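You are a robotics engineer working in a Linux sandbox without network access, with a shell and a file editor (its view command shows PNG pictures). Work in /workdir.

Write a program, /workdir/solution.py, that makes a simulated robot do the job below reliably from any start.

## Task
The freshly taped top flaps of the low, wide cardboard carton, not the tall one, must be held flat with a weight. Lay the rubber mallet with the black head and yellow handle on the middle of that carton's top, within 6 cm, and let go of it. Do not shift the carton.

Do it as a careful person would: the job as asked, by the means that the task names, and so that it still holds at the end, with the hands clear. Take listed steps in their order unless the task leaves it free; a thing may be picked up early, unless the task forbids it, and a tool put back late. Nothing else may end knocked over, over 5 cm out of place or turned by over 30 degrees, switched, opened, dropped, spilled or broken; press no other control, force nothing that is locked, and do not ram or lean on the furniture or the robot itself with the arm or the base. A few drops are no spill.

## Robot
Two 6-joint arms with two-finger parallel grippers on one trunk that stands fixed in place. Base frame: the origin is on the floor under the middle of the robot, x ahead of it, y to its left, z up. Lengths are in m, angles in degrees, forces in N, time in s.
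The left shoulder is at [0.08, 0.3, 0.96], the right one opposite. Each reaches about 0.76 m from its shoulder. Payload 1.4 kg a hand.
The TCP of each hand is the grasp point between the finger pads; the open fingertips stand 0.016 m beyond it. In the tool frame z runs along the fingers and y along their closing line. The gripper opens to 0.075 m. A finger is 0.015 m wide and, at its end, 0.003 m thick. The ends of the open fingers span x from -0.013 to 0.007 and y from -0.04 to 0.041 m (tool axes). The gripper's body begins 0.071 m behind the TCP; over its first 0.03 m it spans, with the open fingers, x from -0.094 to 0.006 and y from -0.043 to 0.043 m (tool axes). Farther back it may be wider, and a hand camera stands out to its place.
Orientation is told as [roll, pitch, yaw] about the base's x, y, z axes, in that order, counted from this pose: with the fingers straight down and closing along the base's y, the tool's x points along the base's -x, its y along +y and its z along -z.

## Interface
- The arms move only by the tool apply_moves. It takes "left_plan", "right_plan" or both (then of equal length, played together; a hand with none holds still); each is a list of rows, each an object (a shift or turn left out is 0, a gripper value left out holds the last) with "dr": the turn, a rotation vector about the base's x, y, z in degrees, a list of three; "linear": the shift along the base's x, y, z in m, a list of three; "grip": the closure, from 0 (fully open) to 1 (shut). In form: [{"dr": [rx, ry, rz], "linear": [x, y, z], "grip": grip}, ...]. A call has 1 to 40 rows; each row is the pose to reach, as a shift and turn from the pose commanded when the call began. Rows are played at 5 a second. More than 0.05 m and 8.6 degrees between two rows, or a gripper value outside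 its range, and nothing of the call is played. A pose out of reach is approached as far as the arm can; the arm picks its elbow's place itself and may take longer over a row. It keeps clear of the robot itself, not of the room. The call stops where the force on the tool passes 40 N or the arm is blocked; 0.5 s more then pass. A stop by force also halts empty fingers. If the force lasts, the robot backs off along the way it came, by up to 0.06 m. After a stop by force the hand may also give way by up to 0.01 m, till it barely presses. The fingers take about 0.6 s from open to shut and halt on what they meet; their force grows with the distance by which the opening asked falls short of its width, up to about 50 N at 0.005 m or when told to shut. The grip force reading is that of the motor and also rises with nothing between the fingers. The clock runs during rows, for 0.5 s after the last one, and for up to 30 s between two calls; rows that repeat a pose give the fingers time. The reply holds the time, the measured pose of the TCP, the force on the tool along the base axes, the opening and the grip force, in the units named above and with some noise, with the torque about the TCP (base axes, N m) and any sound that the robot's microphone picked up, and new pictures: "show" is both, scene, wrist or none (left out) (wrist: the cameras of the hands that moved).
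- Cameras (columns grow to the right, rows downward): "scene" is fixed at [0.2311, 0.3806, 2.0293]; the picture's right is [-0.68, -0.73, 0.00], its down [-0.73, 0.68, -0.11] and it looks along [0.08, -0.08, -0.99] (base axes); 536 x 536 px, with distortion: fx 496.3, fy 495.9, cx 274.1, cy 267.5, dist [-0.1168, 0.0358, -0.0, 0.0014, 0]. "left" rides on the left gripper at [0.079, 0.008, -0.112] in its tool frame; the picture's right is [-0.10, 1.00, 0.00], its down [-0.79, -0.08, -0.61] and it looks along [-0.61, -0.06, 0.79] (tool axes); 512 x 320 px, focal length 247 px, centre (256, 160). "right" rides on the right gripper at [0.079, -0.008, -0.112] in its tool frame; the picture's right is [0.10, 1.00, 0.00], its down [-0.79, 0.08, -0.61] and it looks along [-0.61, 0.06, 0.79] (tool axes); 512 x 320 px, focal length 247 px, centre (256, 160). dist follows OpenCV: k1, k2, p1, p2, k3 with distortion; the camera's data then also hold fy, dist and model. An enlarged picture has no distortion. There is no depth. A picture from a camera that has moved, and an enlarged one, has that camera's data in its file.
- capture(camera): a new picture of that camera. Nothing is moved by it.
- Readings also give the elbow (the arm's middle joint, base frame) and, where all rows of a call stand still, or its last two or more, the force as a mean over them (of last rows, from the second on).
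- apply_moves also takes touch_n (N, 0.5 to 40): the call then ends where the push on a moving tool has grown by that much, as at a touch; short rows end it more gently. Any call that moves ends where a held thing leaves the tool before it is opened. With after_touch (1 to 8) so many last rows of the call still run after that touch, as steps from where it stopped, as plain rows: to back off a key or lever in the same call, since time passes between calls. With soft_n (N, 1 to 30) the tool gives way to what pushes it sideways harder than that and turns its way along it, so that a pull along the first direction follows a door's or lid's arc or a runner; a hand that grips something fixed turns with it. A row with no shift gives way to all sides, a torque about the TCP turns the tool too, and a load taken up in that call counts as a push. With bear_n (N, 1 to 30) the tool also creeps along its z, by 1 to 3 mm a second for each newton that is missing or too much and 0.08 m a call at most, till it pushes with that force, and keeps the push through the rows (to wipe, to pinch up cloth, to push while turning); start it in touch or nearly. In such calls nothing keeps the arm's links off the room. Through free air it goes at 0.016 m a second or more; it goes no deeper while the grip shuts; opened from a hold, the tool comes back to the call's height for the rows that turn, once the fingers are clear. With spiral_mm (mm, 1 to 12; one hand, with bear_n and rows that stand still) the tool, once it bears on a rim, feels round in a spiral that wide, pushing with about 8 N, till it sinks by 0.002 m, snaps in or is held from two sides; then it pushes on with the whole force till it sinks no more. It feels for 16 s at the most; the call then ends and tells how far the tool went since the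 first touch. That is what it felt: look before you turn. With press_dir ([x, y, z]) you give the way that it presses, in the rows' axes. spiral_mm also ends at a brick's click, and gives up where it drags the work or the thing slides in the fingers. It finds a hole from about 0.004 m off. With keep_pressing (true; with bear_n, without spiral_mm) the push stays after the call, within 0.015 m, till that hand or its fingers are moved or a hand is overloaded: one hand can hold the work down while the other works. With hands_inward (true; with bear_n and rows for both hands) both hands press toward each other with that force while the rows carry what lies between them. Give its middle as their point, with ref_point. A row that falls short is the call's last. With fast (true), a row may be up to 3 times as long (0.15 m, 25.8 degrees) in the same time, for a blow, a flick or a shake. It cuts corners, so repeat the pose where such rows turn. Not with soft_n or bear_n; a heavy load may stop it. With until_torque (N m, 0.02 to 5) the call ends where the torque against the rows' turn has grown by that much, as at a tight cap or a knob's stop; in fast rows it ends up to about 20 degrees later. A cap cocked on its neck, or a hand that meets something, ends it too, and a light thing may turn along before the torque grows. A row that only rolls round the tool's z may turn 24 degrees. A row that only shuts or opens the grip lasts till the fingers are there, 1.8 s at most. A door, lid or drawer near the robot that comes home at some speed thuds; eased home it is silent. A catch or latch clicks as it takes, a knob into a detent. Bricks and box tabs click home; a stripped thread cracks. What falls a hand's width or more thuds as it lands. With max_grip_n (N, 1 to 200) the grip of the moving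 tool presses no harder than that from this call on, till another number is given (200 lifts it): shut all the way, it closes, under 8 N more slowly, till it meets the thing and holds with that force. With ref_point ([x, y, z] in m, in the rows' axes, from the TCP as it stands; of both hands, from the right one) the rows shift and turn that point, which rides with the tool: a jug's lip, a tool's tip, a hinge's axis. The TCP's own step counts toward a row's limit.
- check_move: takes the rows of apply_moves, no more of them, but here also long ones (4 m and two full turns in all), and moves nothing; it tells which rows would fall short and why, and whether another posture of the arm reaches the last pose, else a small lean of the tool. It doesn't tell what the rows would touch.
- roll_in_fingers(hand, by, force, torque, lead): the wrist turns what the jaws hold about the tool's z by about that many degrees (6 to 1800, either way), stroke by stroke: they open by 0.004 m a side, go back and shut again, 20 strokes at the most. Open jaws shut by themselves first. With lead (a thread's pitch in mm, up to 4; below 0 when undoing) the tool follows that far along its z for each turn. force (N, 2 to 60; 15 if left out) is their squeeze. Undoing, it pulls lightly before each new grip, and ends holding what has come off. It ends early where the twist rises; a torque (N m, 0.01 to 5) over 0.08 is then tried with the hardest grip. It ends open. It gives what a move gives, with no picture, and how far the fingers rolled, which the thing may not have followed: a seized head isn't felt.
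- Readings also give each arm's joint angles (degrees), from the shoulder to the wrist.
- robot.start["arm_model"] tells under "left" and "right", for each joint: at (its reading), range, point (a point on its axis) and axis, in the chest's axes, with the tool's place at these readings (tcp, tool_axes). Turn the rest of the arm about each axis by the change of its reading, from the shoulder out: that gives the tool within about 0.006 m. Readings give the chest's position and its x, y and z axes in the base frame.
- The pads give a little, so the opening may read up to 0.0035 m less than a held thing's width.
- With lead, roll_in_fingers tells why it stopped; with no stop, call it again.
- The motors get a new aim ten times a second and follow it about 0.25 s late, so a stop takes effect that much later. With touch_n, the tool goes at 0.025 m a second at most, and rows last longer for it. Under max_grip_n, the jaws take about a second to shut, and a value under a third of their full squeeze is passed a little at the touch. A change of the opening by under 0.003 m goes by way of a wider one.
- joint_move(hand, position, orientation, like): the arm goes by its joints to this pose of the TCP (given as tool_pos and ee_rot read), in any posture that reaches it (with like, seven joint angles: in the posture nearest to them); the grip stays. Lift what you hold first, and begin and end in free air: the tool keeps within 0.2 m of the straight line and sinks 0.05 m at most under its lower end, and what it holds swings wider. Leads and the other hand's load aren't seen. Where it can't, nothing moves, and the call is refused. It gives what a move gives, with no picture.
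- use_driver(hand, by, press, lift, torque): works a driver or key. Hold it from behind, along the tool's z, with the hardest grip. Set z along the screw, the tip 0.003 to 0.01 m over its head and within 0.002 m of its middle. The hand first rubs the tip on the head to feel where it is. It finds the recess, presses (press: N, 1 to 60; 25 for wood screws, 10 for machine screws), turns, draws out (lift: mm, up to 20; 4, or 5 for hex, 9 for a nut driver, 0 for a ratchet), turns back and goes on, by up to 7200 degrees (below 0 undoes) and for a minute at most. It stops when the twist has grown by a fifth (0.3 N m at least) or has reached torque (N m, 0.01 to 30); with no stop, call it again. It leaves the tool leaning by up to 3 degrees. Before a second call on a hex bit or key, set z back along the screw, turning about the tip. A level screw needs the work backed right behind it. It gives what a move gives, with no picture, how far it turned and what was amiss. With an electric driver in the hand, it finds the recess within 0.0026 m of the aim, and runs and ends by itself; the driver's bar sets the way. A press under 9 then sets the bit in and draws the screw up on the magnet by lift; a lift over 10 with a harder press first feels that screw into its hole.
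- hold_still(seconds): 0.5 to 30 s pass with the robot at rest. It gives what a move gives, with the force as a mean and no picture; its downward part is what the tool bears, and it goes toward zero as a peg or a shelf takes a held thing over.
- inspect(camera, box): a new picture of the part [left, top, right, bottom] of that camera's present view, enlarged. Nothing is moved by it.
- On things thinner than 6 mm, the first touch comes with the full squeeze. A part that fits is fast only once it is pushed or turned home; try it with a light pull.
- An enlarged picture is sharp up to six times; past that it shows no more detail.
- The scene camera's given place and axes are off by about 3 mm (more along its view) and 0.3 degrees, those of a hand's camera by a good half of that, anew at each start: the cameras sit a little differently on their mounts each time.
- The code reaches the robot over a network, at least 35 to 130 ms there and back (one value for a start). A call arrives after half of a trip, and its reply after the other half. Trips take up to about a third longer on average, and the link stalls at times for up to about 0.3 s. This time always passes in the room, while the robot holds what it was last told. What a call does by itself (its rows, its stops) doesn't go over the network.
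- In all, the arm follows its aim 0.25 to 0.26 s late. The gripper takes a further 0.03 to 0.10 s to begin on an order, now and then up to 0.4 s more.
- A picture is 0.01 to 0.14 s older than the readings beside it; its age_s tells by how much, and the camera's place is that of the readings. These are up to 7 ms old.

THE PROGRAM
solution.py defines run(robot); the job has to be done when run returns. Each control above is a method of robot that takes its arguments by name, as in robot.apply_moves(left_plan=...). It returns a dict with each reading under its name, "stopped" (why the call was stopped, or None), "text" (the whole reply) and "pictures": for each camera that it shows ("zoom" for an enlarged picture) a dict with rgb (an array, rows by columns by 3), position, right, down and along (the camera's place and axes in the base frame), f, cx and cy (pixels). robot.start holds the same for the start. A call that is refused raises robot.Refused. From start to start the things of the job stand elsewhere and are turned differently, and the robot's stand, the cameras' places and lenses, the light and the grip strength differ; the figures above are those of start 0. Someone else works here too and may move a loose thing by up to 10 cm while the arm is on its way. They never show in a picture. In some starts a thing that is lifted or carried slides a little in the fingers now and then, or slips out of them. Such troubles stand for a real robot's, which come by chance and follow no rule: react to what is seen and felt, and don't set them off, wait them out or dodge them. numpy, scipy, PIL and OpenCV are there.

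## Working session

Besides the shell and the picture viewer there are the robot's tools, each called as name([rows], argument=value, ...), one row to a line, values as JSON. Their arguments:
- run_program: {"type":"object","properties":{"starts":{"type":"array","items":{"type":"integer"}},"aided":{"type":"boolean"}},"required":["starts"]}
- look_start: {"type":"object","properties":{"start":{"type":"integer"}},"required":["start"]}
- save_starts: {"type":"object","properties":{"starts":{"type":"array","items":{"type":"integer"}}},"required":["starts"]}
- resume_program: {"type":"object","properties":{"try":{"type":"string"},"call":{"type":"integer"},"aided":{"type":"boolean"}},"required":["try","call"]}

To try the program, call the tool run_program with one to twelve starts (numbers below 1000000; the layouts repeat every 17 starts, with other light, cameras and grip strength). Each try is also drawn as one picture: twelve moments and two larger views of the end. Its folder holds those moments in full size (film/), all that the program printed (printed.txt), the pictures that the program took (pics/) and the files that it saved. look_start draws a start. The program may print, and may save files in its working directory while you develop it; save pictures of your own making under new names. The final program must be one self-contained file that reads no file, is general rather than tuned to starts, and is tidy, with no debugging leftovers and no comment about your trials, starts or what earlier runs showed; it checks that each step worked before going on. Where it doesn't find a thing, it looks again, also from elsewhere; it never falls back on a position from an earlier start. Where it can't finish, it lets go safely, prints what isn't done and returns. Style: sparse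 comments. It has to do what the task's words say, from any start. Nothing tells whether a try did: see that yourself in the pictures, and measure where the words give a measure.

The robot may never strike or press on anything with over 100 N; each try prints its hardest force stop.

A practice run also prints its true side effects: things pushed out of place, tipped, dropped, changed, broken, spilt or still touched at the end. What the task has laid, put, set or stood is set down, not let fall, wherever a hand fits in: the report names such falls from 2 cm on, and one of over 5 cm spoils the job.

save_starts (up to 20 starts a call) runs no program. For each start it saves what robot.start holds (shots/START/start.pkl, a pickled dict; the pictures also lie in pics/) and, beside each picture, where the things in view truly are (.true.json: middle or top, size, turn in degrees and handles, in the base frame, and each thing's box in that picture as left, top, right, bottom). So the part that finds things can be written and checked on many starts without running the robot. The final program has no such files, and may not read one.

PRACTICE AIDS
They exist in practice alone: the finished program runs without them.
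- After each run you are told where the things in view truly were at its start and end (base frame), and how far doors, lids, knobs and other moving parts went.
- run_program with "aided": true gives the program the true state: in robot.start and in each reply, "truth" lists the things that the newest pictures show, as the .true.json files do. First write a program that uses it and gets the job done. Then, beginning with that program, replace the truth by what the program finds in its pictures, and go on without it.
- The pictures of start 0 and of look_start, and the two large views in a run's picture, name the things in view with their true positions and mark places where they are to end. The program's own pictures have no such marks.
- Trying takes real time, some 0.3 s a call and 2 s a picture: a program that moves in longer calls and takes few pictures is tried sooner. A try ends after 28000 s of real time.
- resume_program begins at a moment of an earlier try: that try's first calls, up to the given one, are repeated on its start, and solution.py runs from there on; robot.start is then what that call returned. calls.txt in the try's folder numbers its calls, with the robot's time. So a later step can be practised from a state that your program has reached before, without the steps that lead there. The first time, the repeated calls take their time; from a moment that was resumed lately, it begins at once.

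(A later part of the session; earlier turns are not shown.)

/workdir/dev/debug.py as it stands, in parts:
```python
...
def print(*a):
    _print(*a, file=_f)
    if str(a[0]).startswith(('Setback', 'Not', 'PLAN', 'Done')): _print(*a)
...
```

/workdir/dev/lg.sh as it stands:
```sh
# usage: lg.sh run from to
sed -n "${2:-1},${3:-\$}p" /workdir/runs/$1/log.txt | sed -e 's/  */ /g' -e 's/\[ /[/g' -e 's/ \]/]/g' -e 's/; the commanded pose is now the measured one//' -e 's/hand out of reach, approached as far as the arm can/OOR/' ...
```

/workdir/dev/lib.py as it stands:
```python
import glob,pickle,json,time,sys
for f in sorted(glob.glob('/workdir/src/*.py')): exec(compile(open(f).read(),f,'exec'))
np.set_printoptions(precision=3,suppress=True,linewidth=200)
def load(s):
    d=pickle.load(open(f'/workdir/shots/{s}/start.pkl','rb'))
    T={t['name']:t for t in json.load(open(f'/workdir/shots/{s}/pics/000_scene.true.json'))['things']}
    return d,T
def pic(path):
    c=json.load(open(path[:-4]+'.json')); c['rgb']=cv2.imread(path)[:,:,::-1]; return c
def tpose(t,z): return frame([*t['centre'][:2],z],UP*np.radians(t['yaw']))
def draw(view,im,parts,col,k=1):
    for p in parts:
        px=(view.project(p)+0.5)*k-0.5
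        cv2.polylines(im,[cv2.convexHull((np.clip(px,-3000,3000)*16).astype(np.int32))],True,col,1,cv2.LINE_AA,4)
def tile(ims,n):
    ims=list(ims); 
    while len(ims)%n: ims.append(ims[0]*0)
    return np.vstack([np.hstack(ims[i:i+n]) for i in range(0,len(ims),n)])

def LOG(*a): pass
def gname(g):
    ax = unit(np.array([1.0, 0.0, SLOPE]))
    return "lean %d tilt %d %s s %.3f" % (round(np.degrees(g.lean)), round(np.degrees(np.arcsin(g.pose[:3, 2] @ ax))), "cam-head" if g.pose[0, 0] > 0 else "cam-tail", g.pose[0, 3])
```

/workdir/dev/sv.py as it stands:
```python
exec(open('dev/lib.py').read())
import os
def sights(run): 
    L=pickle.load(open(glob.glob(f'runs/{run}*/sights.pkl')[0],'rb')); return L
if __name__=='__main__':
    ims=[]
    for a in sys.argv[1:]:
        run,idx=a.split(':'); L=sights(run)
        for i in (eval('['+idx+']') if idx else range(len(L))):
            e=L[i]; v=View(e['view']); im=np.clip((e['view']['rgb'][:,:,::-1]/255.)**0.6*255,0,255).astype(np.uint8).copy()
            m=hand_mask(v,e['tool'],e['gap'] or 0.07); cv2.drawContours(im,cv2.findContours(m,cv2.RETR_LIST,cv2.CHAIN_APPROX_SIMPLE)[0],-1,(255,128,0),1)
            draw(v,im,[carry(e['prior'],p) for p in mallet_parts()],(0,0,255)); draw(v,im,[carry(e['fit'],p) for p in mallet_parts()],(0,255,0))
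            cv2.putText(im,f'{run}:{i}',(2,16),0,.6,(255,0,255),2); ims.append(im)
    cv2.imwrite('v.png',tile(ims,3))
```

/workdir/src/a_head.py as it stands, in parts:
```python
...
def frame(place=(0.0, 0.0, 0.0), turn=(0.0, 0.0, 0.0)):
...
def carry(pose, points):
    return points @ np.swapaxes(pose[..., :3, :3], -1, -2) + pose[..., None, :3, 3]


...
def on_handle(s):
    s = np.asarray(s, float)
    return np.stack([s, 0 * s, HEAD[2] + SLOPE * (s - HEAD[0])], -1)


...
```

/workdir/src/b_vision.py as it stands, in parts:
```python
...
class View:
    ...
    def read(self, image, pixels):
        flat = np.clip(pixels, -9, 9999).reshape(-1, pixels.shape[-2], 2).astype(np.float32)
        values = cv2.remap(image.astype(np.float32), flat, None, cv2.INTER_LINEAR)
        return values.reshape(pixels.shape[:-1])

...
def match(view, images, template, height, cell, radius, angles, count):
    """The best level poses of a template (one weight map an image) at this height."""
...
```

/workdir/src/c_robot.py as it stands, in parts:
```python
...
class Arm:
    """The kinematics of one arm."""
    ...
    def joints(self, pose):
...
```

```bash
cd /workdir; python3 dev/rep.py 016; sh dev/lg.sh 016_start16
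```

```text
016_start16 car [0. 0. 0.] Fmax 13.0 sight min [0.46 0.71 0.82] held (0.019, 0.0206) rel ['z0.827 t102'] stops 2 OOR 0 snd 0
016_start17 car [0. 0. 0.] Fmax 13.0 sight min [0.74 0.94 0.93] held (0.0223, 0.0231) rel ['z0.956 t0'] stops 0 OOR 0 snd 0
016_start18 car [0. 0. 1.] Fmax 22.0 sight min [0.21 0.31 0.48] held (0.0203, 0.0206) rel ['z0.956 t0'] stops 0 OOR 1 snd 0
016_start19 car [0. 0. 1.] Fmax 17.0 sight min [0.76 0.82 0.91] held (0.0222, 0.0228) rel ['z0.956 t0'] stops 0 OOR 0 snd 0
016_start20 car [0. 0. 1.] Fmax 18.0 sight min [0.72 0.99 0.94] held (0.0193, 0.0199) rel ['z0.956 t0'] stops 0 OOR 0 snd 0
016_start21 car [0. 0. 1.] Fmax 21.0 sight min [0.6  0.89 0.94] held (0.022, 0.0222) rel ['z0.956 t4'] stops 0 OOR 0 snd 0
016_start22 car [0. 0. 1.] Fmax 38.0 sight min [0.75 0.85 0.95] held (0.0211, 0.0224) rel ['z0.956 t0'] stops 0 OOR 1 snd 0
016_start23 car [0. 0. 1.] Fmax 14.0 sight min [0.65 0.86 0.75] held (0.0208, 0.0211) rel ['z0.956 t0'] stops 0 OOR 0 snd 0
016_start24 car [0. 0. 1.] Fmax 17.0 sight min [0.8  0.8  0.95] held (0.0213, 0.0219) rel ['z0.956 t0'] stops 0 OOR 0 snd 0
016_start25 car [0. 0. 1.] Fmax 18.0 sight min [0.78 0.78 0.83] held (0.0197, 0.0203) rel ['z0.956 t0'] stops 0 OOR 0 snd 0
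016_start26 car [0. 0. 1.] Fmax 12.0 sight min [0.68 0.98 0.94] held (0.0234, 0.024) rel ['z0.956 t0'] stops 0 OOR 0 snd 0
016_start27 car [0. 0. 1.] Fmax 9.0 sight min [0.62 0.85 0.95] held (0.0222, 0.0231) rel ['z0.956 t0'] stops 2 OOR 0 snd 0
 1 t13 l n9 [-69 -72 146] [-4 -40 -14] -> [328 229 1031] [0 -40 -15] F [3 0 4] gap 0.0751 lag [0 0 0] q [-0.1 0.2 0.3 -0.4 0. 0.] 
 T rub [0.487, -0.132, 0.819] yaw 140.0 tilt 0 z [0.79, 0.848]
 T car [0.783, 0.019, 0.859] yaw 127.0 tilt 0 z [0.79, 0.927]
 2 t16 r n9 [-64 -45 146] [-3 -40 -10] -> [334 -346 1030] [1 -40 -10] F [4 1 3] gap 0.0749 lag [-1 -1 1] q [-0.2 0.7 0.5 -0.4 -0.1 0.1] 
 3 capture scene
ROOM carton [0.783 0.02 0.917] 127 mallet [0.484 -0.131 0.779] 140 flat
PLAN right lean -44 tilt -9 cam-head s 0.081 cost 9.5 roll 20 [0.751 0.006 0.925] 129
 4 t25 r n2 [0 0 0] [0 0 0] -> [333 -347 1030] [1 -40 -10] F [2 1 2] gap 0.041 lag [0 0 1] q [-0.1 0.3 0.2 -0.3 0.1 0.] 
 5 t29 r n14 [44 234 -162] [53 13 -17] -> [380 -115 871] [43 -3 -46] F [1 0 2] gap 0.041 lag [-2 2 -2] q [0.2 -0.3 0.5 -0.6 0.3 0.6] 
 6 capture right
 SIGHT ag 0.79 y 0.98 d 0.91 shift [-4. -4. 8.] turn [-0.2 -2.5 -3.8]
 7 capture scene
 8 t32 r n5 [27 13 -15] [2 0 -5] -> [403 -102 855] [44 -1 -51] F [-1 -2 2] gap 0.041 lag [1 1 -1] q [0.2 -0.5 -0.3 -0.1 -0.3 0.2] 
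 9 t33 r n2 [-10 -1 -7] [0 2 1] -> [398 -102 852] [44 0 -50] F [-3 0 3] gap 0.041 lag [-4 0 -4] q [0.2 -0.3 0.2 0.5 0.1 -0.3] 
 10 capture right
 SIGHT ag 0.74 y 0.98 d 0.86 shift [-1. -0. -0.] turn [-0.1 0.1 0.]
 11 t35 r n5 [24 12 -17] [0 -2 -1] -> [414 -91 831] [44 -1 -50] F [-5 -2 4] gap 0.041 lag [3 1 0] q [0.2 -0.3 -0.3 -0.6 -0.5 0.1] 
 12 capture right
 SIGHT ag 0.65 y 0.99 d 0.82 shift [1. -2. 0.] turn [-1.1 0.1 0.2]
 13 t36 r n3 [4 8 -5] [1 -1 1] -> [419 -84 826] [45 0 -50] F [-4 -1 2] gap 0.041 lag [2 3 0] q [0.2 -0.5 -0.4 -0.7 0.2 0.1] 
 14 t37 r n3 [7 2 -8] [-1 0 -1] -> [426 -81 819] [45 -1 -50] F [-3 -2 3] gap 0.041 lag [3 2 -1] q [0.3 -0.6 -0.5 -0.3 -0.6 0.1] 
 15 t38 r n2 [1 3 -4] [0 0 0] -> [429 -80 819] [46 -1 -50] F [-6 -4 7] gap 0.041 lag [1 3 -5] q [0.5 -1.2 -0.6 -0.3 -0.5 0.2] 
 16 capture right
 SIGHT ag 0.46 y 0.71 d 0.82 shift [1. -0. 0.] turn [0.4 -0.3 -0.4]
 17 t40 r n2 [0 0 0] [0 0 0] -> [430 -78 816] [45 -1 -50] F [-1 -3 1] gap 0.0309 lag [0 2 -2] q [0.4 -0.4 -0.1 -0.3 -0.5 0.2] 
 18 t40 r n2 [-3 3 -5] [0 1 0] -> [431 -77 816] [45 -1 -51] F [-4 -4 6] gap 0.0309 lag [-4 3 -7] q [0.8 -0.9 -0.3 0.5 -0.6 0.4] 
 19 t42 r n2 [-3 2 -4] [0 1 0] -> [431 -76 816] [45 -1 -51] F [0 -3 3] gap 0.0309 lag [-7 4 -11] q [0.9 -1.4 -0.3 1. -0.3 0.2] 
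 20 t43 r n2 [0 0 0] [0 0 0] -> [430 -75 814] [45 -1 -51] F [-4 -4 5] gap 0.0206 lag [-7 3 -10] q [0.7 -1.3 -0.1 0.6 0.2 0.1] 
 T rub [0.487, -0.131, 0.819] yaw 140.0 tilt 0 z [0.79, 0.848]
 21 t46 r n14 [23 7 101] [4 -7 -1] -> [431 -75 875] [45 -1 -52] F [0 0 -5] gap 0.019 lag [15 10 31] q [0.1 1.8 -1.4 -2.9 1. 0.7] 
 T rub [0.512, -0.106, 0.827] yaw 142.0 tilt 102 z [0.749, 0.906]
Setback: the fingers do not hold the shaft
 22 t48 r n2 [0 0 0] [0 0 0] -> [443 -69 894] [49 -2 -51] F [2 1 -3] gap 0.0502 lag [3 3 12] q [0.1 1. -0.5 -0.3 0.3 0.6] 
 T rub [0.546, -0.077, 0.803] yaw 127.0 tilt 173 z [0.753, 0.852]
 23 t49 r n6 [-19 -19 4] [-1 2 0] -> [430 -83 909] [49 -1 -51] F [4 2 -2] gap 0.0502 lag [-3 -2 1] q [-0.2 0.8 0.5 0.5 0.2 -0.5] 
 24 t51 r n4 [-12 -15 17] [0 0 0] -> [418 -97 926] [49 -2 -51] F [4 1 0] gap 0.0502 lag [-3 -2 0] q [-0.2 0.8 0.5 0.5 0.3 -0.4] 
 25 t52 r n5 [-1 -5 38] [0 -1 0] -> [413 -103 958] [49 -2 -51] F [1 2 -4] gap 0.0502 lag [1 -1 7] q [-0.3 0.7 -0.3 0.1 0.5 -0.3] 
 26 t56 r n13 [-82 -248 71] [-60 -7 19] -> [334 -349 1032] [0 -40 -10] F [-1 0 -3] gap 0.0502 lag [-1 -2 4] q [-0.3 0.5 -0.3 0.2 -0.1 -0.5] 
 27 capture scene
ROOM carton [0.783 0.02 0.917] 127 mallet [0.544 -0.076 0.78] 127 flat
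PLAN left lean -54 tilt -9 cam-head s 0.081 cost 8.0 roll 10 [0.76 0.029 0.921] 80
 28 t66 l n2 [0 0 0] [0 0 0] -> [327 229 1030] [0 -40 -15] F [1 1 1] gap 0.0402 lag [1 0 1] q [0.1 0.1 -0.1 -0.2 -0.3 0.] 
 29 t70 l n17 [111 -270 -161] [63 -2 -21] -> [440 -42 872] [53 -2 -60] F [3 -7 0] gap 0.0402 lag [-1 0 -3] q [-0.2 -0.2 0.7 -0.3 0.6 0.1] 
 30 capture left
 SIGHT ag 0.68 y 0.98 d 0.96 shift [-10. 1. 17.] turn [2. -2.9 -3.2]
 31 capture scene
 32 t73 l n5 [26 0 -18] [0 3 -4] -> [464 -42 851] [52 0 -63] F [3 -7 -1] gap 0.0402 lag [1 0 0] q [0.2 -0.2 -0.7 0.4 -0.5 0.4] 
 33 t74 l n1 [-3 3 5] [1 1 0] -> [461 -38 854] [51 2 -63] F [3 -8 -2] gap 0.0402 lag [1 0 2] q [0.1 1.1 1.6 -1.1 -0.2 0.1] 
 34 t75 l n2 [3 -4 9] [-2 -2 0] -> [463 -41 856] [52 0 -63] F [3 -6 -2] gap 0.0402 lag [2 -1 10] q [0. 1. -0.1 -0.1 0.4 0.2] 
 35 capture left
 SIGHT ag 0.66 y 0.98 d 0.94 shift [1. -2. 2.] turn [0.7 0.4 -0.2]
 36 t76 l n4 [21 13 -18] [0 1 0] -> [485 -30 844] [51 0 -63] F [-1 0 0] gap 0.0402 lag [2 0 4] q [0.2 0.4 -0.4 0.2 -0.4 0.1] 
 37 capture left
 SIGHT ag 0.69 y 0.85 d 0.86 shift [0. -2. -1.] turn [-0.6 0.6 0.2]
 38 t78 l n2 [7 5 -4] [0 -1 1] -> [492 -27 844] [52 -1 -63] F [3 -6 1] gap 0.0402 lag [1 2 0] q [0.2 0.7 1.5 -1.1 0.2 0.4] 
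 39 t79 l n4 [1 5 -17] [1 1 0] -> [494 -22 832] [52 0 -63] F [-6 7 0] gap 0.0402 lag [1 2 -5] q [0.2 -0.1 0.9 -0.8 -0.1 0.5] 
 40 t80 l n3 [9 1 -8] [-1 0 0] -> [501 -22 826] [52 0 -63] F [-2 0 3] gap 0.0402 lag [2 2 -6] q [0.4 -0.7 -0.3 -0.4 -0.4 0.] 
 41 capture left
 SIGHT ag 0.55 y 0.82 d 0.90 shift [-0. 1. 0.] turn [0.1 0.2 -0.8]
 42 t81 l n2 [0 0 0] [0 0 0] -> [502 -21 825] [52 0 -63] F [-4 6 1] gap 0.031 lag [1 1 -5] q [0.3 -0.1 0.8 -1.1 -0.5 0.2] 
 43 t83 l n3 [2 4 4] [-1 0 -1] -> [502 -20 822] [52 -1 -64] F [3 -8 0] gap 0.0309 lag [3 5 1] q [0.6 0.6 0.7 -0.2 -0.7 0.4] 
 44 t84 l n2 [1 4 -4] [1 1 0] -> [505 -14 824] [51 0 -63] F [-2 3 1] gap 0.031 lag [1 2 -4] q [0.3 -0.1 0.6 -0.6 -0.5 0.4] 
 45 t85 l n2 [0 0 0] [0 0 0] -> [505 -15 820] [51 0 -63] F [-2 1 0] gap 0.02 lag [1 3 -1] q [0.3 -0.1 0.1 0. 0.1 0.6] 
 T rub [0.549, -0.075, 0.803] yaw 128.0 tilt 173 z [0.753, 0.853]
 46 t88 l n13 [6 -3 97] [-2 -4 0] -> [507 -16 879] [50 -1 -64] F [4 -5 -6] gap 0.02 lag [6 1 37] q [0. 3.6 0.5 -0.9 2.9 1.] 
 T rub [0.548, -0.078, 0.86] yaw 127.0 tilt 171 z [0.808, 0.912]
 47 t91 l n11 [16 -76 96] [-3 -5 -25] -> [526 -94 982] [55 -5 -89] F [2 -4 -2] gap 0.0003 lag [3 3 31] q [0.2 2.8 0.1 -1. 0.7 0.5] 
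 T rub [0.538, -0.212, 0.859] yaw 95.0 tilt 33 z [0.781, 0.936]
 48 t92 l n14 [122 82 18] [5 -3 -10] -> [525 -92 989] [56 -5 -89] F [-5 6 -2] gap 0.0003 lag [125 84 41] q [16.1 1. -1.3 -12. -16.5 24.2] stopped in row 2 (left hand): the held thing left the tool
 T rub [0.431, -0.244, 0.696] yaw 34.0 tilt 70 z [0.535, 0.856]
Setback: stopped in row 2 (left hand): the held thing left the tool
 49 t93 l n2 [0 0 0] [0 0 0] -> [526 -93 988] [56 -5 -89] F [0 0 0] gap 0.0496 lag [0 1 0] q [-0. -0.4 -0.9 1. 0.1 0.1] 
 T rub [0.531, -1.108, 0.172] yaw 97.0 tilt 91 z [0.095, 0.25]
 50 t96 l n8 [-24 -2 6] [1 1 0] -> [505 -96 986] [54 -4 -89] F [4 -6 2] gap 0.0496 lag [-4 2 8] q [-0.4 1.2 0.5 0.8 0.6 -0.] 
 T rub [0.41, -0.864, 0.029] yaw -65.0 tilt 0 z [0.0, 0.058]
 51 t97 l n5 [-21 -3 31] [-1 -2 0] -> [483 -97 1010] [55 -4 -89] F [-2 6 -4] gap 0.0496 lag [-3 1 16] q [-0.3 1.5 -0.3 0.6 0.4 0.] 
 52 t99 l n5 [-6 -4 30] [-1 0 0] -> [476 -99 1053] [56 -6 -89] F [-5 11 -4] gap 0.0496 lag [-2 -1 3] q [-0.3 -0.6 -2. 1.5 0.3 -0.3] 
 53 t103 l n17 [-141 327 -16] [-60 22 42] -> [333 226 1039] [0 -42 -16] F [2 -2 3] gap 0.0496 lag [-1 1 1] q [0.5 0.4 0.1 0. -0.7 0.2] 
 54 capture scene
 55 t109 l n6 [-3 124 -13] [1 4 27] -> [333 349 1028] [0 -39 10] F [0 0 2] gap 0.0496 lag [-3 2 -1] q [0.6 0.2 0.2 0.6 -0.3 0.5] 
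 56 t111 r n5 [-47 -106 -11] [1 1 -24] -> [287 -456 1026] [1 -39 -35] F [1 0 3] gap 0.0502 lag [-2 -1 -1] q [-0.4 0.1 0.3 0. 0.2 -0.7] 
 57 capture scene
 58 t117 l n5 [-43 108 6] [0 -2 23] -> [288 457 1031] [0 -40 35] F [3 -1 2] gap 0.0496 lag [-1 2 3] q [0.7 0.3 -0.2 0.1 -0.6 0.9] 
 59 t120 r n10 [45 227 11] [-2 -2 50] -> [330 -230 1032] [0 -40 15] F [-3 1 -2] gap 0.0502 lag [1 0 4] q [0.2 0.4 -0.3 -0. -0.4 -0.4] 
 60 capture scene
 61 t126 l n7 [-113 96 -1] [0 1 32] -> [177 552 1029] [1 -40 65] F [2 1 1] gap 0.0496 lag [-2 2 4] q [0.8 -0.3 -1. 0.6 -0.4 0.4] 
 62 t130 r n17 [-155 -321 -6] [1 1 -81] -> [177 -551 1032] [0 -40 -66] F [0 0 2] gap 0.0502 lag [-2 1 -1] q [-0.3 0.1 0.3 0.1 0.1 -0.5] 
 63 capture scene
Not done: the mallet is not known to lie on the middle of the low carton, since the mallet and the low carton were not both found.
```

View /workdir/runs/016_start16/film.png

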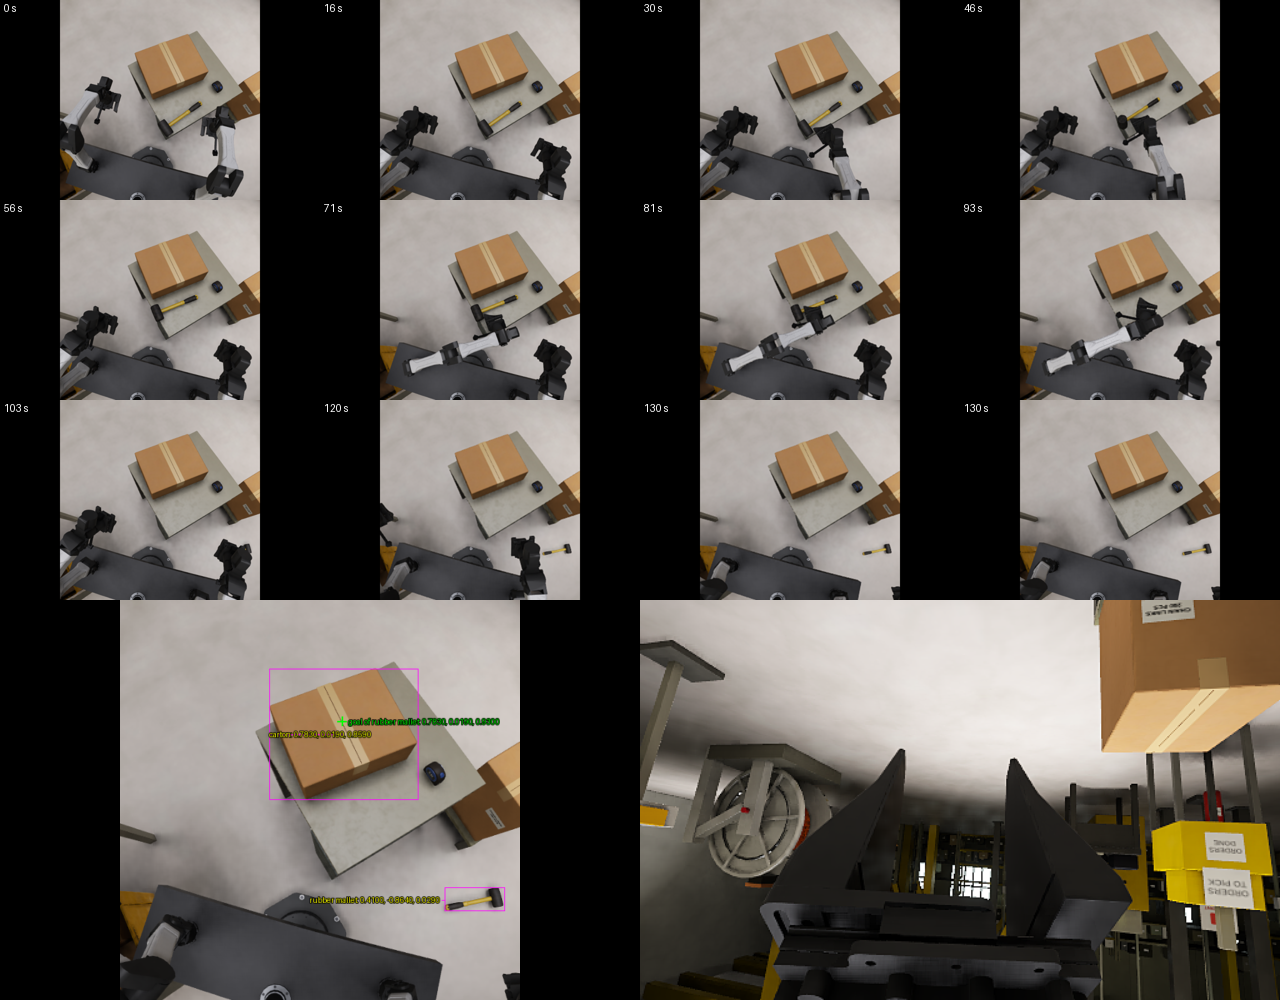

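```bash
cd /workdir; cat > dev/depth.py <<'E'
exec(open('dev/lib.py').read())
import re
def pose_of(l):
    m=re.search(r'-> \[(.*?)\] \[(.*?)\]',l); p=frame(np.array(m.group(1).split(),float)/1000)
    p[:3,:3]=Rotation.from_euler('xyz',np.array(m.group(2).split(),float),degrees=True).as_matrix()@np.diag([-1.,1,-1]); return p
for d in sorted(sum([glob.glob(f'runs/{a}*') for a in sys.argv[1:]],[])):
    try: S=pickle.load(open(d+'/sights.pkl','rb'))
    except: continue
    L=open(d+'/log.txt').read().split('\n'); k=-1; pg=1; rec=None; out=[]
    for l in L:
        if l.startswith('PLAN'): plan=l[5:45]
        if 'SIGHT' in l: k+=1
        m=re.search(r' gap (\S+) G (\S+)',l)
        if m:
            g=float(m.group(1))
            if pg>.029 and g<.028:
                e=S[k]; P=pose_of(l); T=e['tool'].copy(); T[:3,3]=P[:3,3]
                M=np.linalg.inv(T)@e['fit']
                s=np.linspace(0,.11,111); pts=carry(M,on_handle(s)); i=np.abs(pts[:,0]+.003).argmin()
                rec=[plan,'s %.3f y %.1f depth %.1f'%(s[i],pts[i,1]*1000,(0.016-pts[i,2])*1000),[]]; out.append(rec)
            if g<.028 and rec: 
                x='%.1f/%.0f'%(g*1000,float(m.group(2)))
                if not rec[2] or rec[2][-1][:4]!=x[:4] or float(m.group(2))<10: rec[2].append(x)
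            pg=g
    for r in out: print(d[5:],r[0],'|',r[1],'|',*r[2])
E
python3 dev/depth.py 013 014 015 016
```

```text
013_start11 ('left', [-54.0, -18.0, 1.0, 0.022, 0.01 | s 0.070 y 0.0 depth 16.3 | 20.5/50 19.2/50 19.1/50 17.7/50 17.6/50
013_start16 ('left', [-44.0, -28.0, 1.0, 0.032, 0.01 | s 0.064 y 2.5 depth 15.6 | 21.1/57 20.7/57 20.6/57
013_start7 ('right', [24.0, 28.0, -1.0, 0.028, 0.01 | s 0.071 y -2.1 depth 18.5 | 23.2/54 23.1/54
014_start0 left lean 0 tilt 28 cam-tail s 0.075 cos | s 0.074 y 0.2 depth 26.3 | 22.6/50 0.0/34
014_start0 left lean 12 tilt 28 cam-tail s 0.073 co | s 0.079 y -0.2 depth 16.1 | 23.4/50 23.3/50 23.4/50 23.5/7 23.5/7
014_start11 left lean -54 tilt -18 cam-head s 0.075  | s 0.073 y 0.6 depth 16.3 | 20.2/50 19.9/50 19.3/50 19.2/50 19.3/8 19.3/7
014_start13 right lean -54 tilt -9 cam-head s 0.081  | s 0.079 y -0.0 depth 18.2 | 20.4/52 19.7/5
014_start9 left lean 12 tilt -28 cam-head s 0.075 c | s 0.070 y 0.6 depth 15.3 | 23.3/60 23.9/8 24.0/8
015_start1 left lean 54 tilt 0 cam-head s 0.087 cos | s 0.084 y 0.4 depth 18.8 | 19.5/52 20.2/8 19.9/8
015_start10 left lean 12 tilt -9 cam-head s 0.085 co | s 0.082 y 0.6 depth 16.4 | 22.7/60 22.8/59 23.3/8 23.3/8
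015_start12 right lean 24 tilt 28 cam-tail s 0.069 c | s 0.074 y -1.6 depth 15.3 | 23.3/51 23.2/52 21.4/6
015_start14 left lean 12 tilt -9 cam-head s 0.085 co | s 0.083 y -0.0 depth 18.8 | 23.2/52 23.4/7 23.4/7
015_start14 right lean 44 tilt 0 cam-head s 0.087 co | s 0.083 y -0.3 depth 19.0 | 20.4/52 21.0/8 21.0/8
015_start15 right lean 0 tilt 28 cam-tail s 0.075 co | s 0.077 y -3.2 depth 22.1 | 22.4/54 22.9/8 22.9/7
015_start15 left lean -54 tilt -9 cam-head s 0.081 c | s 0.078 y -0.4 depth 18.6 | 20.6/54 20.4/4 20.3/4
015_start2 left lean -24 tilt 0 cam-head s 0.087 co | s 0.082 y 0.4 depth 15.3 | 22.6/50 22.7/8 22.9/7
015_start3 left lean -54 tilt -18 cam-head s 0.075  | s 0.075 y 0.2 depth 16.6 | 20.6/57 20.2/57 19.9/57 19.8/57 20.0/7 20.0/8
015_start4 left lean -34 tilt -9 cam-head s 0.083 c | s 0.081 y -1.4 depth 18.1 | 22.2/50 22.3/50 22.2/50 22.3/50 22.2/50 22.8/7 22.8/7
015_start5 right lean -54 tilt 0 cam-head s 0.087 c | s 0.083 y -1.8 depth 18.2 | 19.4/57 20.2/7 20.2/7
015_start6 right lean 44 tilt -9 cam-head s 0.081 c | s 0.079 y 1.1 depth 18.7 | 21.2/50 21.2/6 21.2/7
015_start7 right lean 44 tilt 18 cam-head s 0.083 c | s 0.082 y -0.1 depth 18.2 | 20.5/54 20.6/54 21.6/8 21.6/8
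015_start8 left lean 24 tilt 28 cam-tail s 0.069 co | s 0.070 y 0.1 depth 19.0 | 23.3/58 23.2/58 22.8/58 23.4/8 23.4/8
016_start16 right lean -44 tilt -9 cam-head s 0.081  | s 0.077 y -1.7 depth 17.4 | 20.6/57 19.0/0
016_start16 left lean -54 tilt -9 cam-head s 0.081 c | s 0.080 y 1.0 depth 21.5 | 20.0/57 0.3/43
016_start17 left lean 0 tilt 28 cam-tail s 0.075 cos | s 0.074 y 0.2 depth 26.9 | 22.3/50 23.1/7 23.1/7
016_start18 left lean 44 tilt 9 cam-head s 0.085 cos | s 0.083 y 1.7 depth 17.6 | 20.3/52 20.5/52 20.6/6 20.3/5
016_start19 left lean 12 tilt 9 cam-head s 0.087 cos | s 0.083 y 1.1 depth 16.6 | 22.7/50 22.2/50 22.8/7 22.8/7
016_start20 left lean -54 tilt -18 cam-head s 0.075  | s 0.076 y -2.9 depth 23.9 | 19.9/57 19.7/56 19.4/57 19.3/58 19.7/7 19.7/8
016_start21 left lean -34 tilt -9 cam-head s 0.083 c | s 0.080 y -0.4 depth 18.8 | 22.1/50 22.0/49 22.2/7 22.2/7
016_start22 left lean 34 tilt 0 cam-head s 0.087 cos | s 0.084 y 1.5 depth 17.7 | 21.5/58 21.4/57 21.1/57 22.4/6 22.4/6
016_start23 right lean 44 tilt -9 cam-head s 0.081 c | s 0.078 y -0.1 depth 17.4 | 21.1/50 20.8/50 21.0/7 21.0/7
016_start24 right lean 34 tilt 28 cam-head s 0.081 c | s 0.080 y 2.2 depth 12.9 | 21.7/54 21.4/54 21.3/53 21.9/8 21.8/7
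016_start25 right lean 54 tilt 0 cam-head s 0.087 co | s 0.086 y 1.0 depth 20.3 | 19.9/58 20.3/7 19.7/6
016_start26 left lean 12 tilt -28 cam-head s 0.075 c | s 0.076 y 0.6 depth 18.3 | 23.4/60 24.0/9 24.0/9
016_start27 left lean -12 tilt -9 cam-head s 0.085 c | s 0.080 y 0.3 depth 16.3 | 23.1/60 0.0/46
016_start27 left lean 0 tilt -18 cam-head s 0.083 co | s 0.079 y 7.0 depth 21.2 | 22.2/60 22.8/9 22.8/10
```

```bash
cd /workdir; sh dev/lg.sh 016_start18 1 32; echo; sh dev/lg.sh 016_start22 24 60; python3 dev/sv.py 016_start18:0,1,2 && echo ok
```

```text
 1 t14 l n17 [-220 251 146] [22 -37 63] -> [180 551 1031] [-1 -40 65] F [1 2 2] gap 0.075 lag [-2 0 0] q [0.4 0.6 0.6 -0.3 -0.2 0.] 
 T rub [0.435, 0.167, 0.819] yaw -99.0 tilt 0 z [0.79, 0.848]
 T car [0.731, 0.089, 0.859] yaw -94.0 tilt 0 z [0.79, 0.927]
 2 t18 r n11 [-112 -163 147] [-13 -39 -35] -> [287 -460 1031] [0 -40 -35] F [2 0 2] gap 0.0748 lag [-1 -1 0] q [-0.2 0.3 0.3 -0.3 -0.1 0.1] 
 3 capture scene
ROOM carton [0.727 0.092 0.924] 86 mallet [0.43 0.17 0.788] -99 flat
PLAN left lean 54 tilt 0 cam-head s 0.087 cost 4.4 roll 0 [0.734 0.12 0.924] -128
 4 t28 l n2 [0 0 0] [0 0 0] -> [178 552 1031] [-1 -40 66] F [2 3 1] gap 0.04 lag [-1 -1 0] q [-0.1 0.6 0.5 -0.3 0.3 -0.2] 
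 5 t35 l n26 [175 -452 -153] [-52 -38 -3] -> [354 97 879] [-54 3 82] F [2 0 4] gap 0.04 lag [-1 2 -1] q [0.2 0.2 0.1 0.5 -0. 0.] 
 6 capture left
 T rub [0.439, 0.165, 0.819] yaw -99.0 tilt 0 z [0.79, 0.848]
 SIGHT ag 0.76 y 0.98 d 0.80 shift [7. 6. 4.] turn [0.2 -2.1 -1.]
 7 capture scene
 T rub [0.482, 0.137, 0.819] yaw -95.0 tilt 0 z [0.79, 0.848]
 8 t38 l n6 [30 -14 -24] [-3 0 -2] -> [380 86 854] [-54 6 80] F [-3 1 3] gap 0.04 lag [3 -1 0] q [0.2 -0.6 -0.4 -0.7 -0.3 0.3] 
 T rub [0.495, 0.128, 0.819] yaw -93.0 tilt 0 z [0.79, 0.848]
 9 t38 l n2 [-7 5 -9] [1 1 1] -> [378 89 847] [-54 6 81] F [0 0 6] gap 0.04 lag [-2 1 -2] q [-0.2 0.2 0.1 0.7 0.3 -0.1] 
 10 t40 l n2 [4 -8 12] [-1 0 -1] -> [378 85 852] [-54 6 80] F [0 0 -3] gap 0.04 lag [2 -3 5] q [-0.1 0.6 -0.4 0.3 -0.3 0.2] 
 11 capture left
 SIGHT ag 0.21 y 0.31 d 0.48 shift [8. 9. 18.] turn [6.9 -1.9 -4.3]
Setback: the mallet was lost from sight
 12 t41 l n2 [0 0 0] [0 0 0] -> [379 85 852] [-54 6 80] F [0 0 -2] gap 0.05 lag [1 -2 5] q [-0.1 0.7 -0.4 0.4 -0.1 0.] 
 13 t42 l n5 [-24 10 9] [1 1 1] -> [359 90 866] [-54 6 80] F [3 -2 -4] gap 0.05 lag [-2 2 0] q [-0.3 0.9 0.3 1. 0.5 -0.2] 
 14 t44 l n4 [-19 5 15] [0 0 0] -> [339 96 881] [-54 6 80] F [3 -2 -3] gap 0.05 lag [-2 1 1] q [-0.5 0.9 0.1 1.2 0.8 -0.4] 
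 15 t46 l n5 [-4 -2 38] [-1 -1 0] -> [331 97 915] [-54 6 80] F [2 2 -5] gap 0.05 lag [2 -2 5] q [-0.4 0.2 -0.6 0.2 0.7 -0.6] 
 16 t52 l n25 [-155 457 115] [57 38 4] -> [179 552 1031] [0 -40 65] F [1 1 -1] gap 0.05 lag [0 0 4] q [0. 0.5 -0.4 0.3 0. 0.1] 
 17 capture scene
ROOM carton [0.727 0.093 0.924] 86 mallet [0.491 0.131 0.788] -93 flat
PLAN left lean 44 tilt 9 cam-head s 0.085 cost 6.2 roll 9 [0.73 0.122 0.929] -96
 18 t62 l n2 [0 0 0] [0 0 0] -> [179 552 1032] [0 -40 65] F [1 0 -2] gap 0.0408 lag [0 -1 3] q [-0. 0.4 -0.3 0.3 -0. 0.2] 
 19 t68 l n28 [252 -485 -160] [-58 -28 2] -> [431 66 880] [-44 9 81] F [0 2 3] gap 0.0408 lag [-1 0 -5] q [-0.2 -0.6 0.4 -0.6 0.3 -0.3] 
 20 capture left

 17 capture left
 SIGHT ag 0.92 y 0.85 d 0.95 shift [2. 1. 0.] turn [0.4 -0.5 -0.3]
 18 t43 l n2 [0 0 0] [0 0 0] -> [330 -103 826] [-36 0 -30] F [0 1 2] gap 0.031 lag [-3 1 -8] q [-0.2 -1.1 -0.1 0.2 0.2 -0.] 
 19 t44 l n2 [-5 -2 -3] [-1 1 -1] -> [327 -104 822] [-36 0 -31] F [-3 3 2] gap 0.031 lag [-5 0 -7] q [-0.2 -1.1 -0.1 0.2 -0.6 0.1] 
 20 t45 l n2 [0 0 0] [0 0 0] -> [326 -104 823] [-36 1 -31] F [-4 4 2] gap 0.0215 lag [-4 1 -8] q [-0.3 -1. -0.1 0.2 -0.1 0.2] 
 21 t48 l n13 [2 -10 97] [-5 -1 0] -> [327 -107 881] [-36 0 -31] F [8 -6 -7] gap 0.0214 lag [-3 -7 32] q [-0.1 2.8 -1. 1. -2.7 -0.7] 
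 T rub [0.407, -0.136, 0.875] yaw 149.0 tilt 1 z [0.844, 0.906]
 22 t52 l n12 [95 11 107] [-4 -7 29] -> [418 -96 981] [-36 -6 -3] F [-5 2 -8] gap 0.0214 lag [1 -6 38] q [0.1 2.9 -1.4 -1. -2. -0.9] 
 T rub [0.503, -0.092, 0.981] yaw 176.0 tilt 8 z [0.929, 1.033]
 23 t55 l n11 [81 53 14] [-1 9 30] -> [494 -42 1010] [-35 0 27] F [-6 3 -6] gap 0.0211 lag [6 -7 24] q [0.2 0.9 -1.3 -2.2 -1.9 -1.] 
 T rub [0.569, 0.003, 1.004] yaw -153.0 tilt 7 z [0.96, 1.047]
 24 t58 l n12 [130 71 -10] [-7 -1 32] -> [619 28 990] [-40 3 60] F [-16 4 -8] gap 0.0211 lag [11 -6 33] q [0. 1. -1.9 -3.1 -1.1 -1.] 
 T rub [0.659, 0.105, 0.98] yaw -121.0 tilt 3 z [0.942, 1.017]
 25 capture scene
 T rub [0.66, 0.105, 0.978] yaw -121.0 tilt 3 z [0.941, 1.016]
 26 t61 l n10 [-15 2 -53] [4 8 -1] -> [615 28 972] [-36 4 60] F [0 1 3] gap 0.0211 lag [0 -4 -3] q [-0.4 -0.5 -0.3 -0.1 0.3 -0.1] 
 T rub [0.656, 0.109, 0.961] yaw -120.0 tilt 5 z [0.927, 0.996]
 27 t63 l n6 [-7 10 -20] [4 5 0] -> [625 25 994] [-39 4 60] F [-4 2 3] gap 0.0211 lag [-18 9 -45] q [-0.3 -3.3 -1. 6.6 2. 1.3] 
 T rub [0.655, 0.11, 0.96] yaw -120.0 tilt 6 z [0.926, 0.994]
 28 t65 l n5 [0 0 0] [0 0 0] -> [618 28 969] [-35 4 60] F [-35 12 -10] gap 0.0224 lag [-10 6 -19] q [-0.2 -2.5 -3.2 5.4 1.6 1.2] 
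 T rub [0.651, 0.112, 0.956] yaw -119.0 tilt 0 z [0.927, 0.985]
 29 t66 l n1 [2 -1 2] [-1 -1 0] -> [618 28 965] [-34 5 60] F [2 0 3] gap 0.0224 lag [-9 5 -13] q [-0.2 0.5 2.1 1.5 1.6 1.1] 
 30 t67 l n2 [0 0 0] [0 0 0] -> [623 26 987] [-38 4 60] F [-35 11 -9] gap 0.0504 lag [-14 7 -35] q [-0.4 -1.8 0.8 4.1 2. 1.2] left OOR: row 1 (row 1: the arm can't take that pose from this posture; short by 0.0
 T car [0.648, 0.077, 0.858] yaw -56.0 tilt 0 z [0.79, 0.927]
 31 t70 l n12 [-20 16 -17] [3 5 0] -> [600 41 960] [-30 5 61] F [12 -4 3] gap 0.0505 lag [3 1 10] q [0.1 1.6 1.4 -1.6 0.3 0.4] 
 T car [0.648, 0.077, 0.859] yaw -56.0 tilt 0 z [0.79, 0.927]
 32 t73 l n9 [-8 6 68] [-3 -7 0] -> [594 47 1026] [-38 4 60] F [12 -5 4] gap 0.0505 lag [1 1 12] q [0.2 0.8 -0.6 -0.1 -0.4 0.2] 
 33 t75 l n6 [-9 4 6] [1 4 0] -> [584 51 1044] [-36 5 60] F [-11 3 -5] gap 0.0505 lag [2 0 -1] q [0.1 -1.5 -2.7 1.4 -0.2 0.1] 
 34 t77 l n7 [-3 0 -41] [2 6 0] -> [580 51 1001] [-29 7 61] F [-9 2 -2] gap 0.0505 lag [2 0 2] q [0. -0.6 -1.4 0.3 0.2 -0.] 
 35 t82 l n19 [-241 305 31] [59 -23 -32] -> [341 355 1029] [5 -47 12] F [2 -1 2] gap 0.0505 lag [1 2 5] q [0.6 0.3 -0.5 0. -0.7 0.7] 
 36 capture scene
ROOM carton [0.652 0.075 0.927] 124 mallet [0.654 0.111 0.926] -119 flat
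Done: the mallet lies 3.5 cm from the middle of the low carton's top.
ok
```

```bash
cd /workdir; cat > dev/jl.py <<'E'
exec(open('dev/lib.py').read())
import re
def pose_of(l):
    m=re.search(r'-> \[(.*?)\] \[(.*?)\]',l); p=frame(np.array(m.group(1).split(),float)/1000)
    p[:3,:3]=Rotation.from_euler('xyz',np.array(m.group(2).split(),float),degrees=True).as_matrix()@np.diag([-1.,1,-1]); return p
d,_=load(0); A={h[0]:Arm(d,h) for h in('left','right')}
for l in open(f'runs/{sys.argv[1]}/log.txt'):
    m=re.match(r'\s*(\d+) t\d+ (\w)',l)
    if m and int(sys.argv[2])<=int(m.group(1))<=int(sys.argv[3]): print(m.group(1),m.group(2),np.degrees(A[m.group(2)].joints(pose_of(l))).round(),re.search(r'F \[.*?\]',l).group(),re.search(r'q \[.*',l).group())
E
python3 dev/jl.py 016_start22 20 36; python3 dev/jl.py 016_start16 29 46; sed -n 24,36p runs/016_start22/calls.txt | cut -c1-250
```

```text
20 l [-44.  32.  49.  65. -35. -16.] F [-4  4  2] q [-0.3 -1.  -0.1  0.2 -0.1  0.2] 
21 l [-44.  36.  43.  74. -35. -16.] F [ 8 -6 -7] q [-0.1  2.8 -1.   1.  -2.7 -0.7] 
22 l [-37.  43.  33.  74. -26. -39.] F [-5  2 -8] q [ 0.1  2.9 -1.4 -1.  -2.  -0.9] 
23 l [-29.  44.  28.  75. -19. -61.] F [-6  3 -6] q [ 0.2  0.9 -1.3 -2.2 -1.9 -1. ] 
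24 l [-20.  38.  27.  62.  -9. -84.] F [-16   4  -8] q [ 0.   1.  -1.9 -3.1 -1.1 -1. ] 
26 l [-20.  34.  21.  68.  -9. -84.] F [0 1 3] q [-0.4 -0.5 -0.3 -0.1  0.3 -0.1] 
27 l [-19.  30.  11.  71. -10. -84.] F [-4  2  3] q [-0.3 -3.3 -1.   6.6  2.   1.3] 
28 l [-20.  29.  13.  73.  -9. -84.] F [-35  12 -10] q [-0.2 -2.5 -3.2  5.4  1.6  1.2] 
29 l [-19.  27.   9.  75. -10. -84.] F [2 0 3] q [-0.2  0.5  2.1  1.5  1.6  1.1] 
30 l [-19.  31.  13.  71. -10. -84.] F [-35  11  -9] q [-0.4 -1.8  0.8  4.1  2.   1.2]  left hand out of reach, approached as far as the arm can: row 1 (row 1: the arm can't take that pose from this posture; short by 0.0 m and 4.0 degrees)
31 l [-19.  33.  18.  75.  -9. -84.] F [12 -4  3] q [ 0.1  1.6  1.4 -1.6  0.3  0.4] 
32 l [-18.  44.  28.  69. -10. -83.] F [12 -5  4] q [ 0.2  0.8 -0.6 -0.1 -0.4  0.2] 
33 l [-18.  42.  19.  78. -11. -83.] F [-11   3  -5] q [ 0.1 -1.5 -2.7  1.4 -0.2  0.1] 
34 l [-18.  36.  14.  84. -11. -84.] F [-9  2 -2] q [ 0.  -0.6 -1.4  0.3  0.2 -0. ] 
35 l [  6. 119. 111.  51.   9.  -4.] F [ 2 -1  2] q [ 0.6  0.3 -0.5  0.  -0.7  0.7] 
29 l [-57.  20.  21.  84.  53.   5.] F [ 3 -7  0] q [-0.2 -0.2  0.7 -0.3  0.6  0.1] 
32 l [-55.  17.  20.  78.  51.  13.] F [ 3 -7 -1] q [ 0.2 -0.2 -0.7  0.4 -0.5  0.4] 
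33 l [-55.  16.  17.  82.  51.  13.] F [ 3 -8 -2] q [ 0.1  1.1  1.6 -1.1 -0.2  0.1] 
34 l [-55.  18.  20.  78.  51.  13.] F [ 3 -6 -2] q [ 0.   1.  -0.1 -0.1  0.4  0.2] 
36 l [-52.  17.  21.  73.  50.  17.] F [-1  0  0] q [ 0.2  0.4 -0.4  0.2 -0.4  0.1] 
38 l [-52.  19.  25.  69.  50.  18.] F [ 3 -6  1] q [ 0.2  0.7  1.5 -1.1  0.2  0.4] 
39 l [-51.  18.  26.  67.  51.  19.] F [-6  7  0] q [ 0.2 -0.1  0.9 -0.8 -0.1  0.5] 
40 l [-51.  16.  23.  67.  50.  19.] F [-2  0  3] q [ 0.4 -0.7 -0.3 -0.4 -0.4  0. ] 
42 l [-51.  16.  24.  67.  50.  20.] F [-4  6  1] q [ 0.3 -0.1  0.8 -1.1 -0.5  0.2] 
43 l [-50.  19.  31.  61.  50.  21.] F [ 3 -8  0] q [ 0.6  0.6  0.7 -0.2 -0.7  0.4] 
44 l [-50.  18.  27.  65.  49.  21.] F [-2  3  1] q [ 0.3 -0.1  0.6 -0.6 -0.5  0.4] 
45 l [-50.  17.  27.  65.  49.  21.] F [-2  1  0] q [ 0.3 -0.1  0.1  0.   0.1  0.6] 
46 l [-49.  22.  22.  72.  48.  22.] F [ 4 -5 -6] q [ 0.   3.6  0.5 -0.9  2.9  1. ] 
24 58.0 s apply_moves
25 58.1 s capture
26 61.2 s apply_moves
27 63.0 s apply_moves
28 64.7 s apply_moves
29 65.5 s apply_moves
30 66.9 s apply_moves
31 70.4 s apply_moves
32 72.8 s apply_moves
33 74.7 s apply_moves
34 76.7 s apply_moves
35 81.8 s apply_moves
36 81.9 s capture
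```

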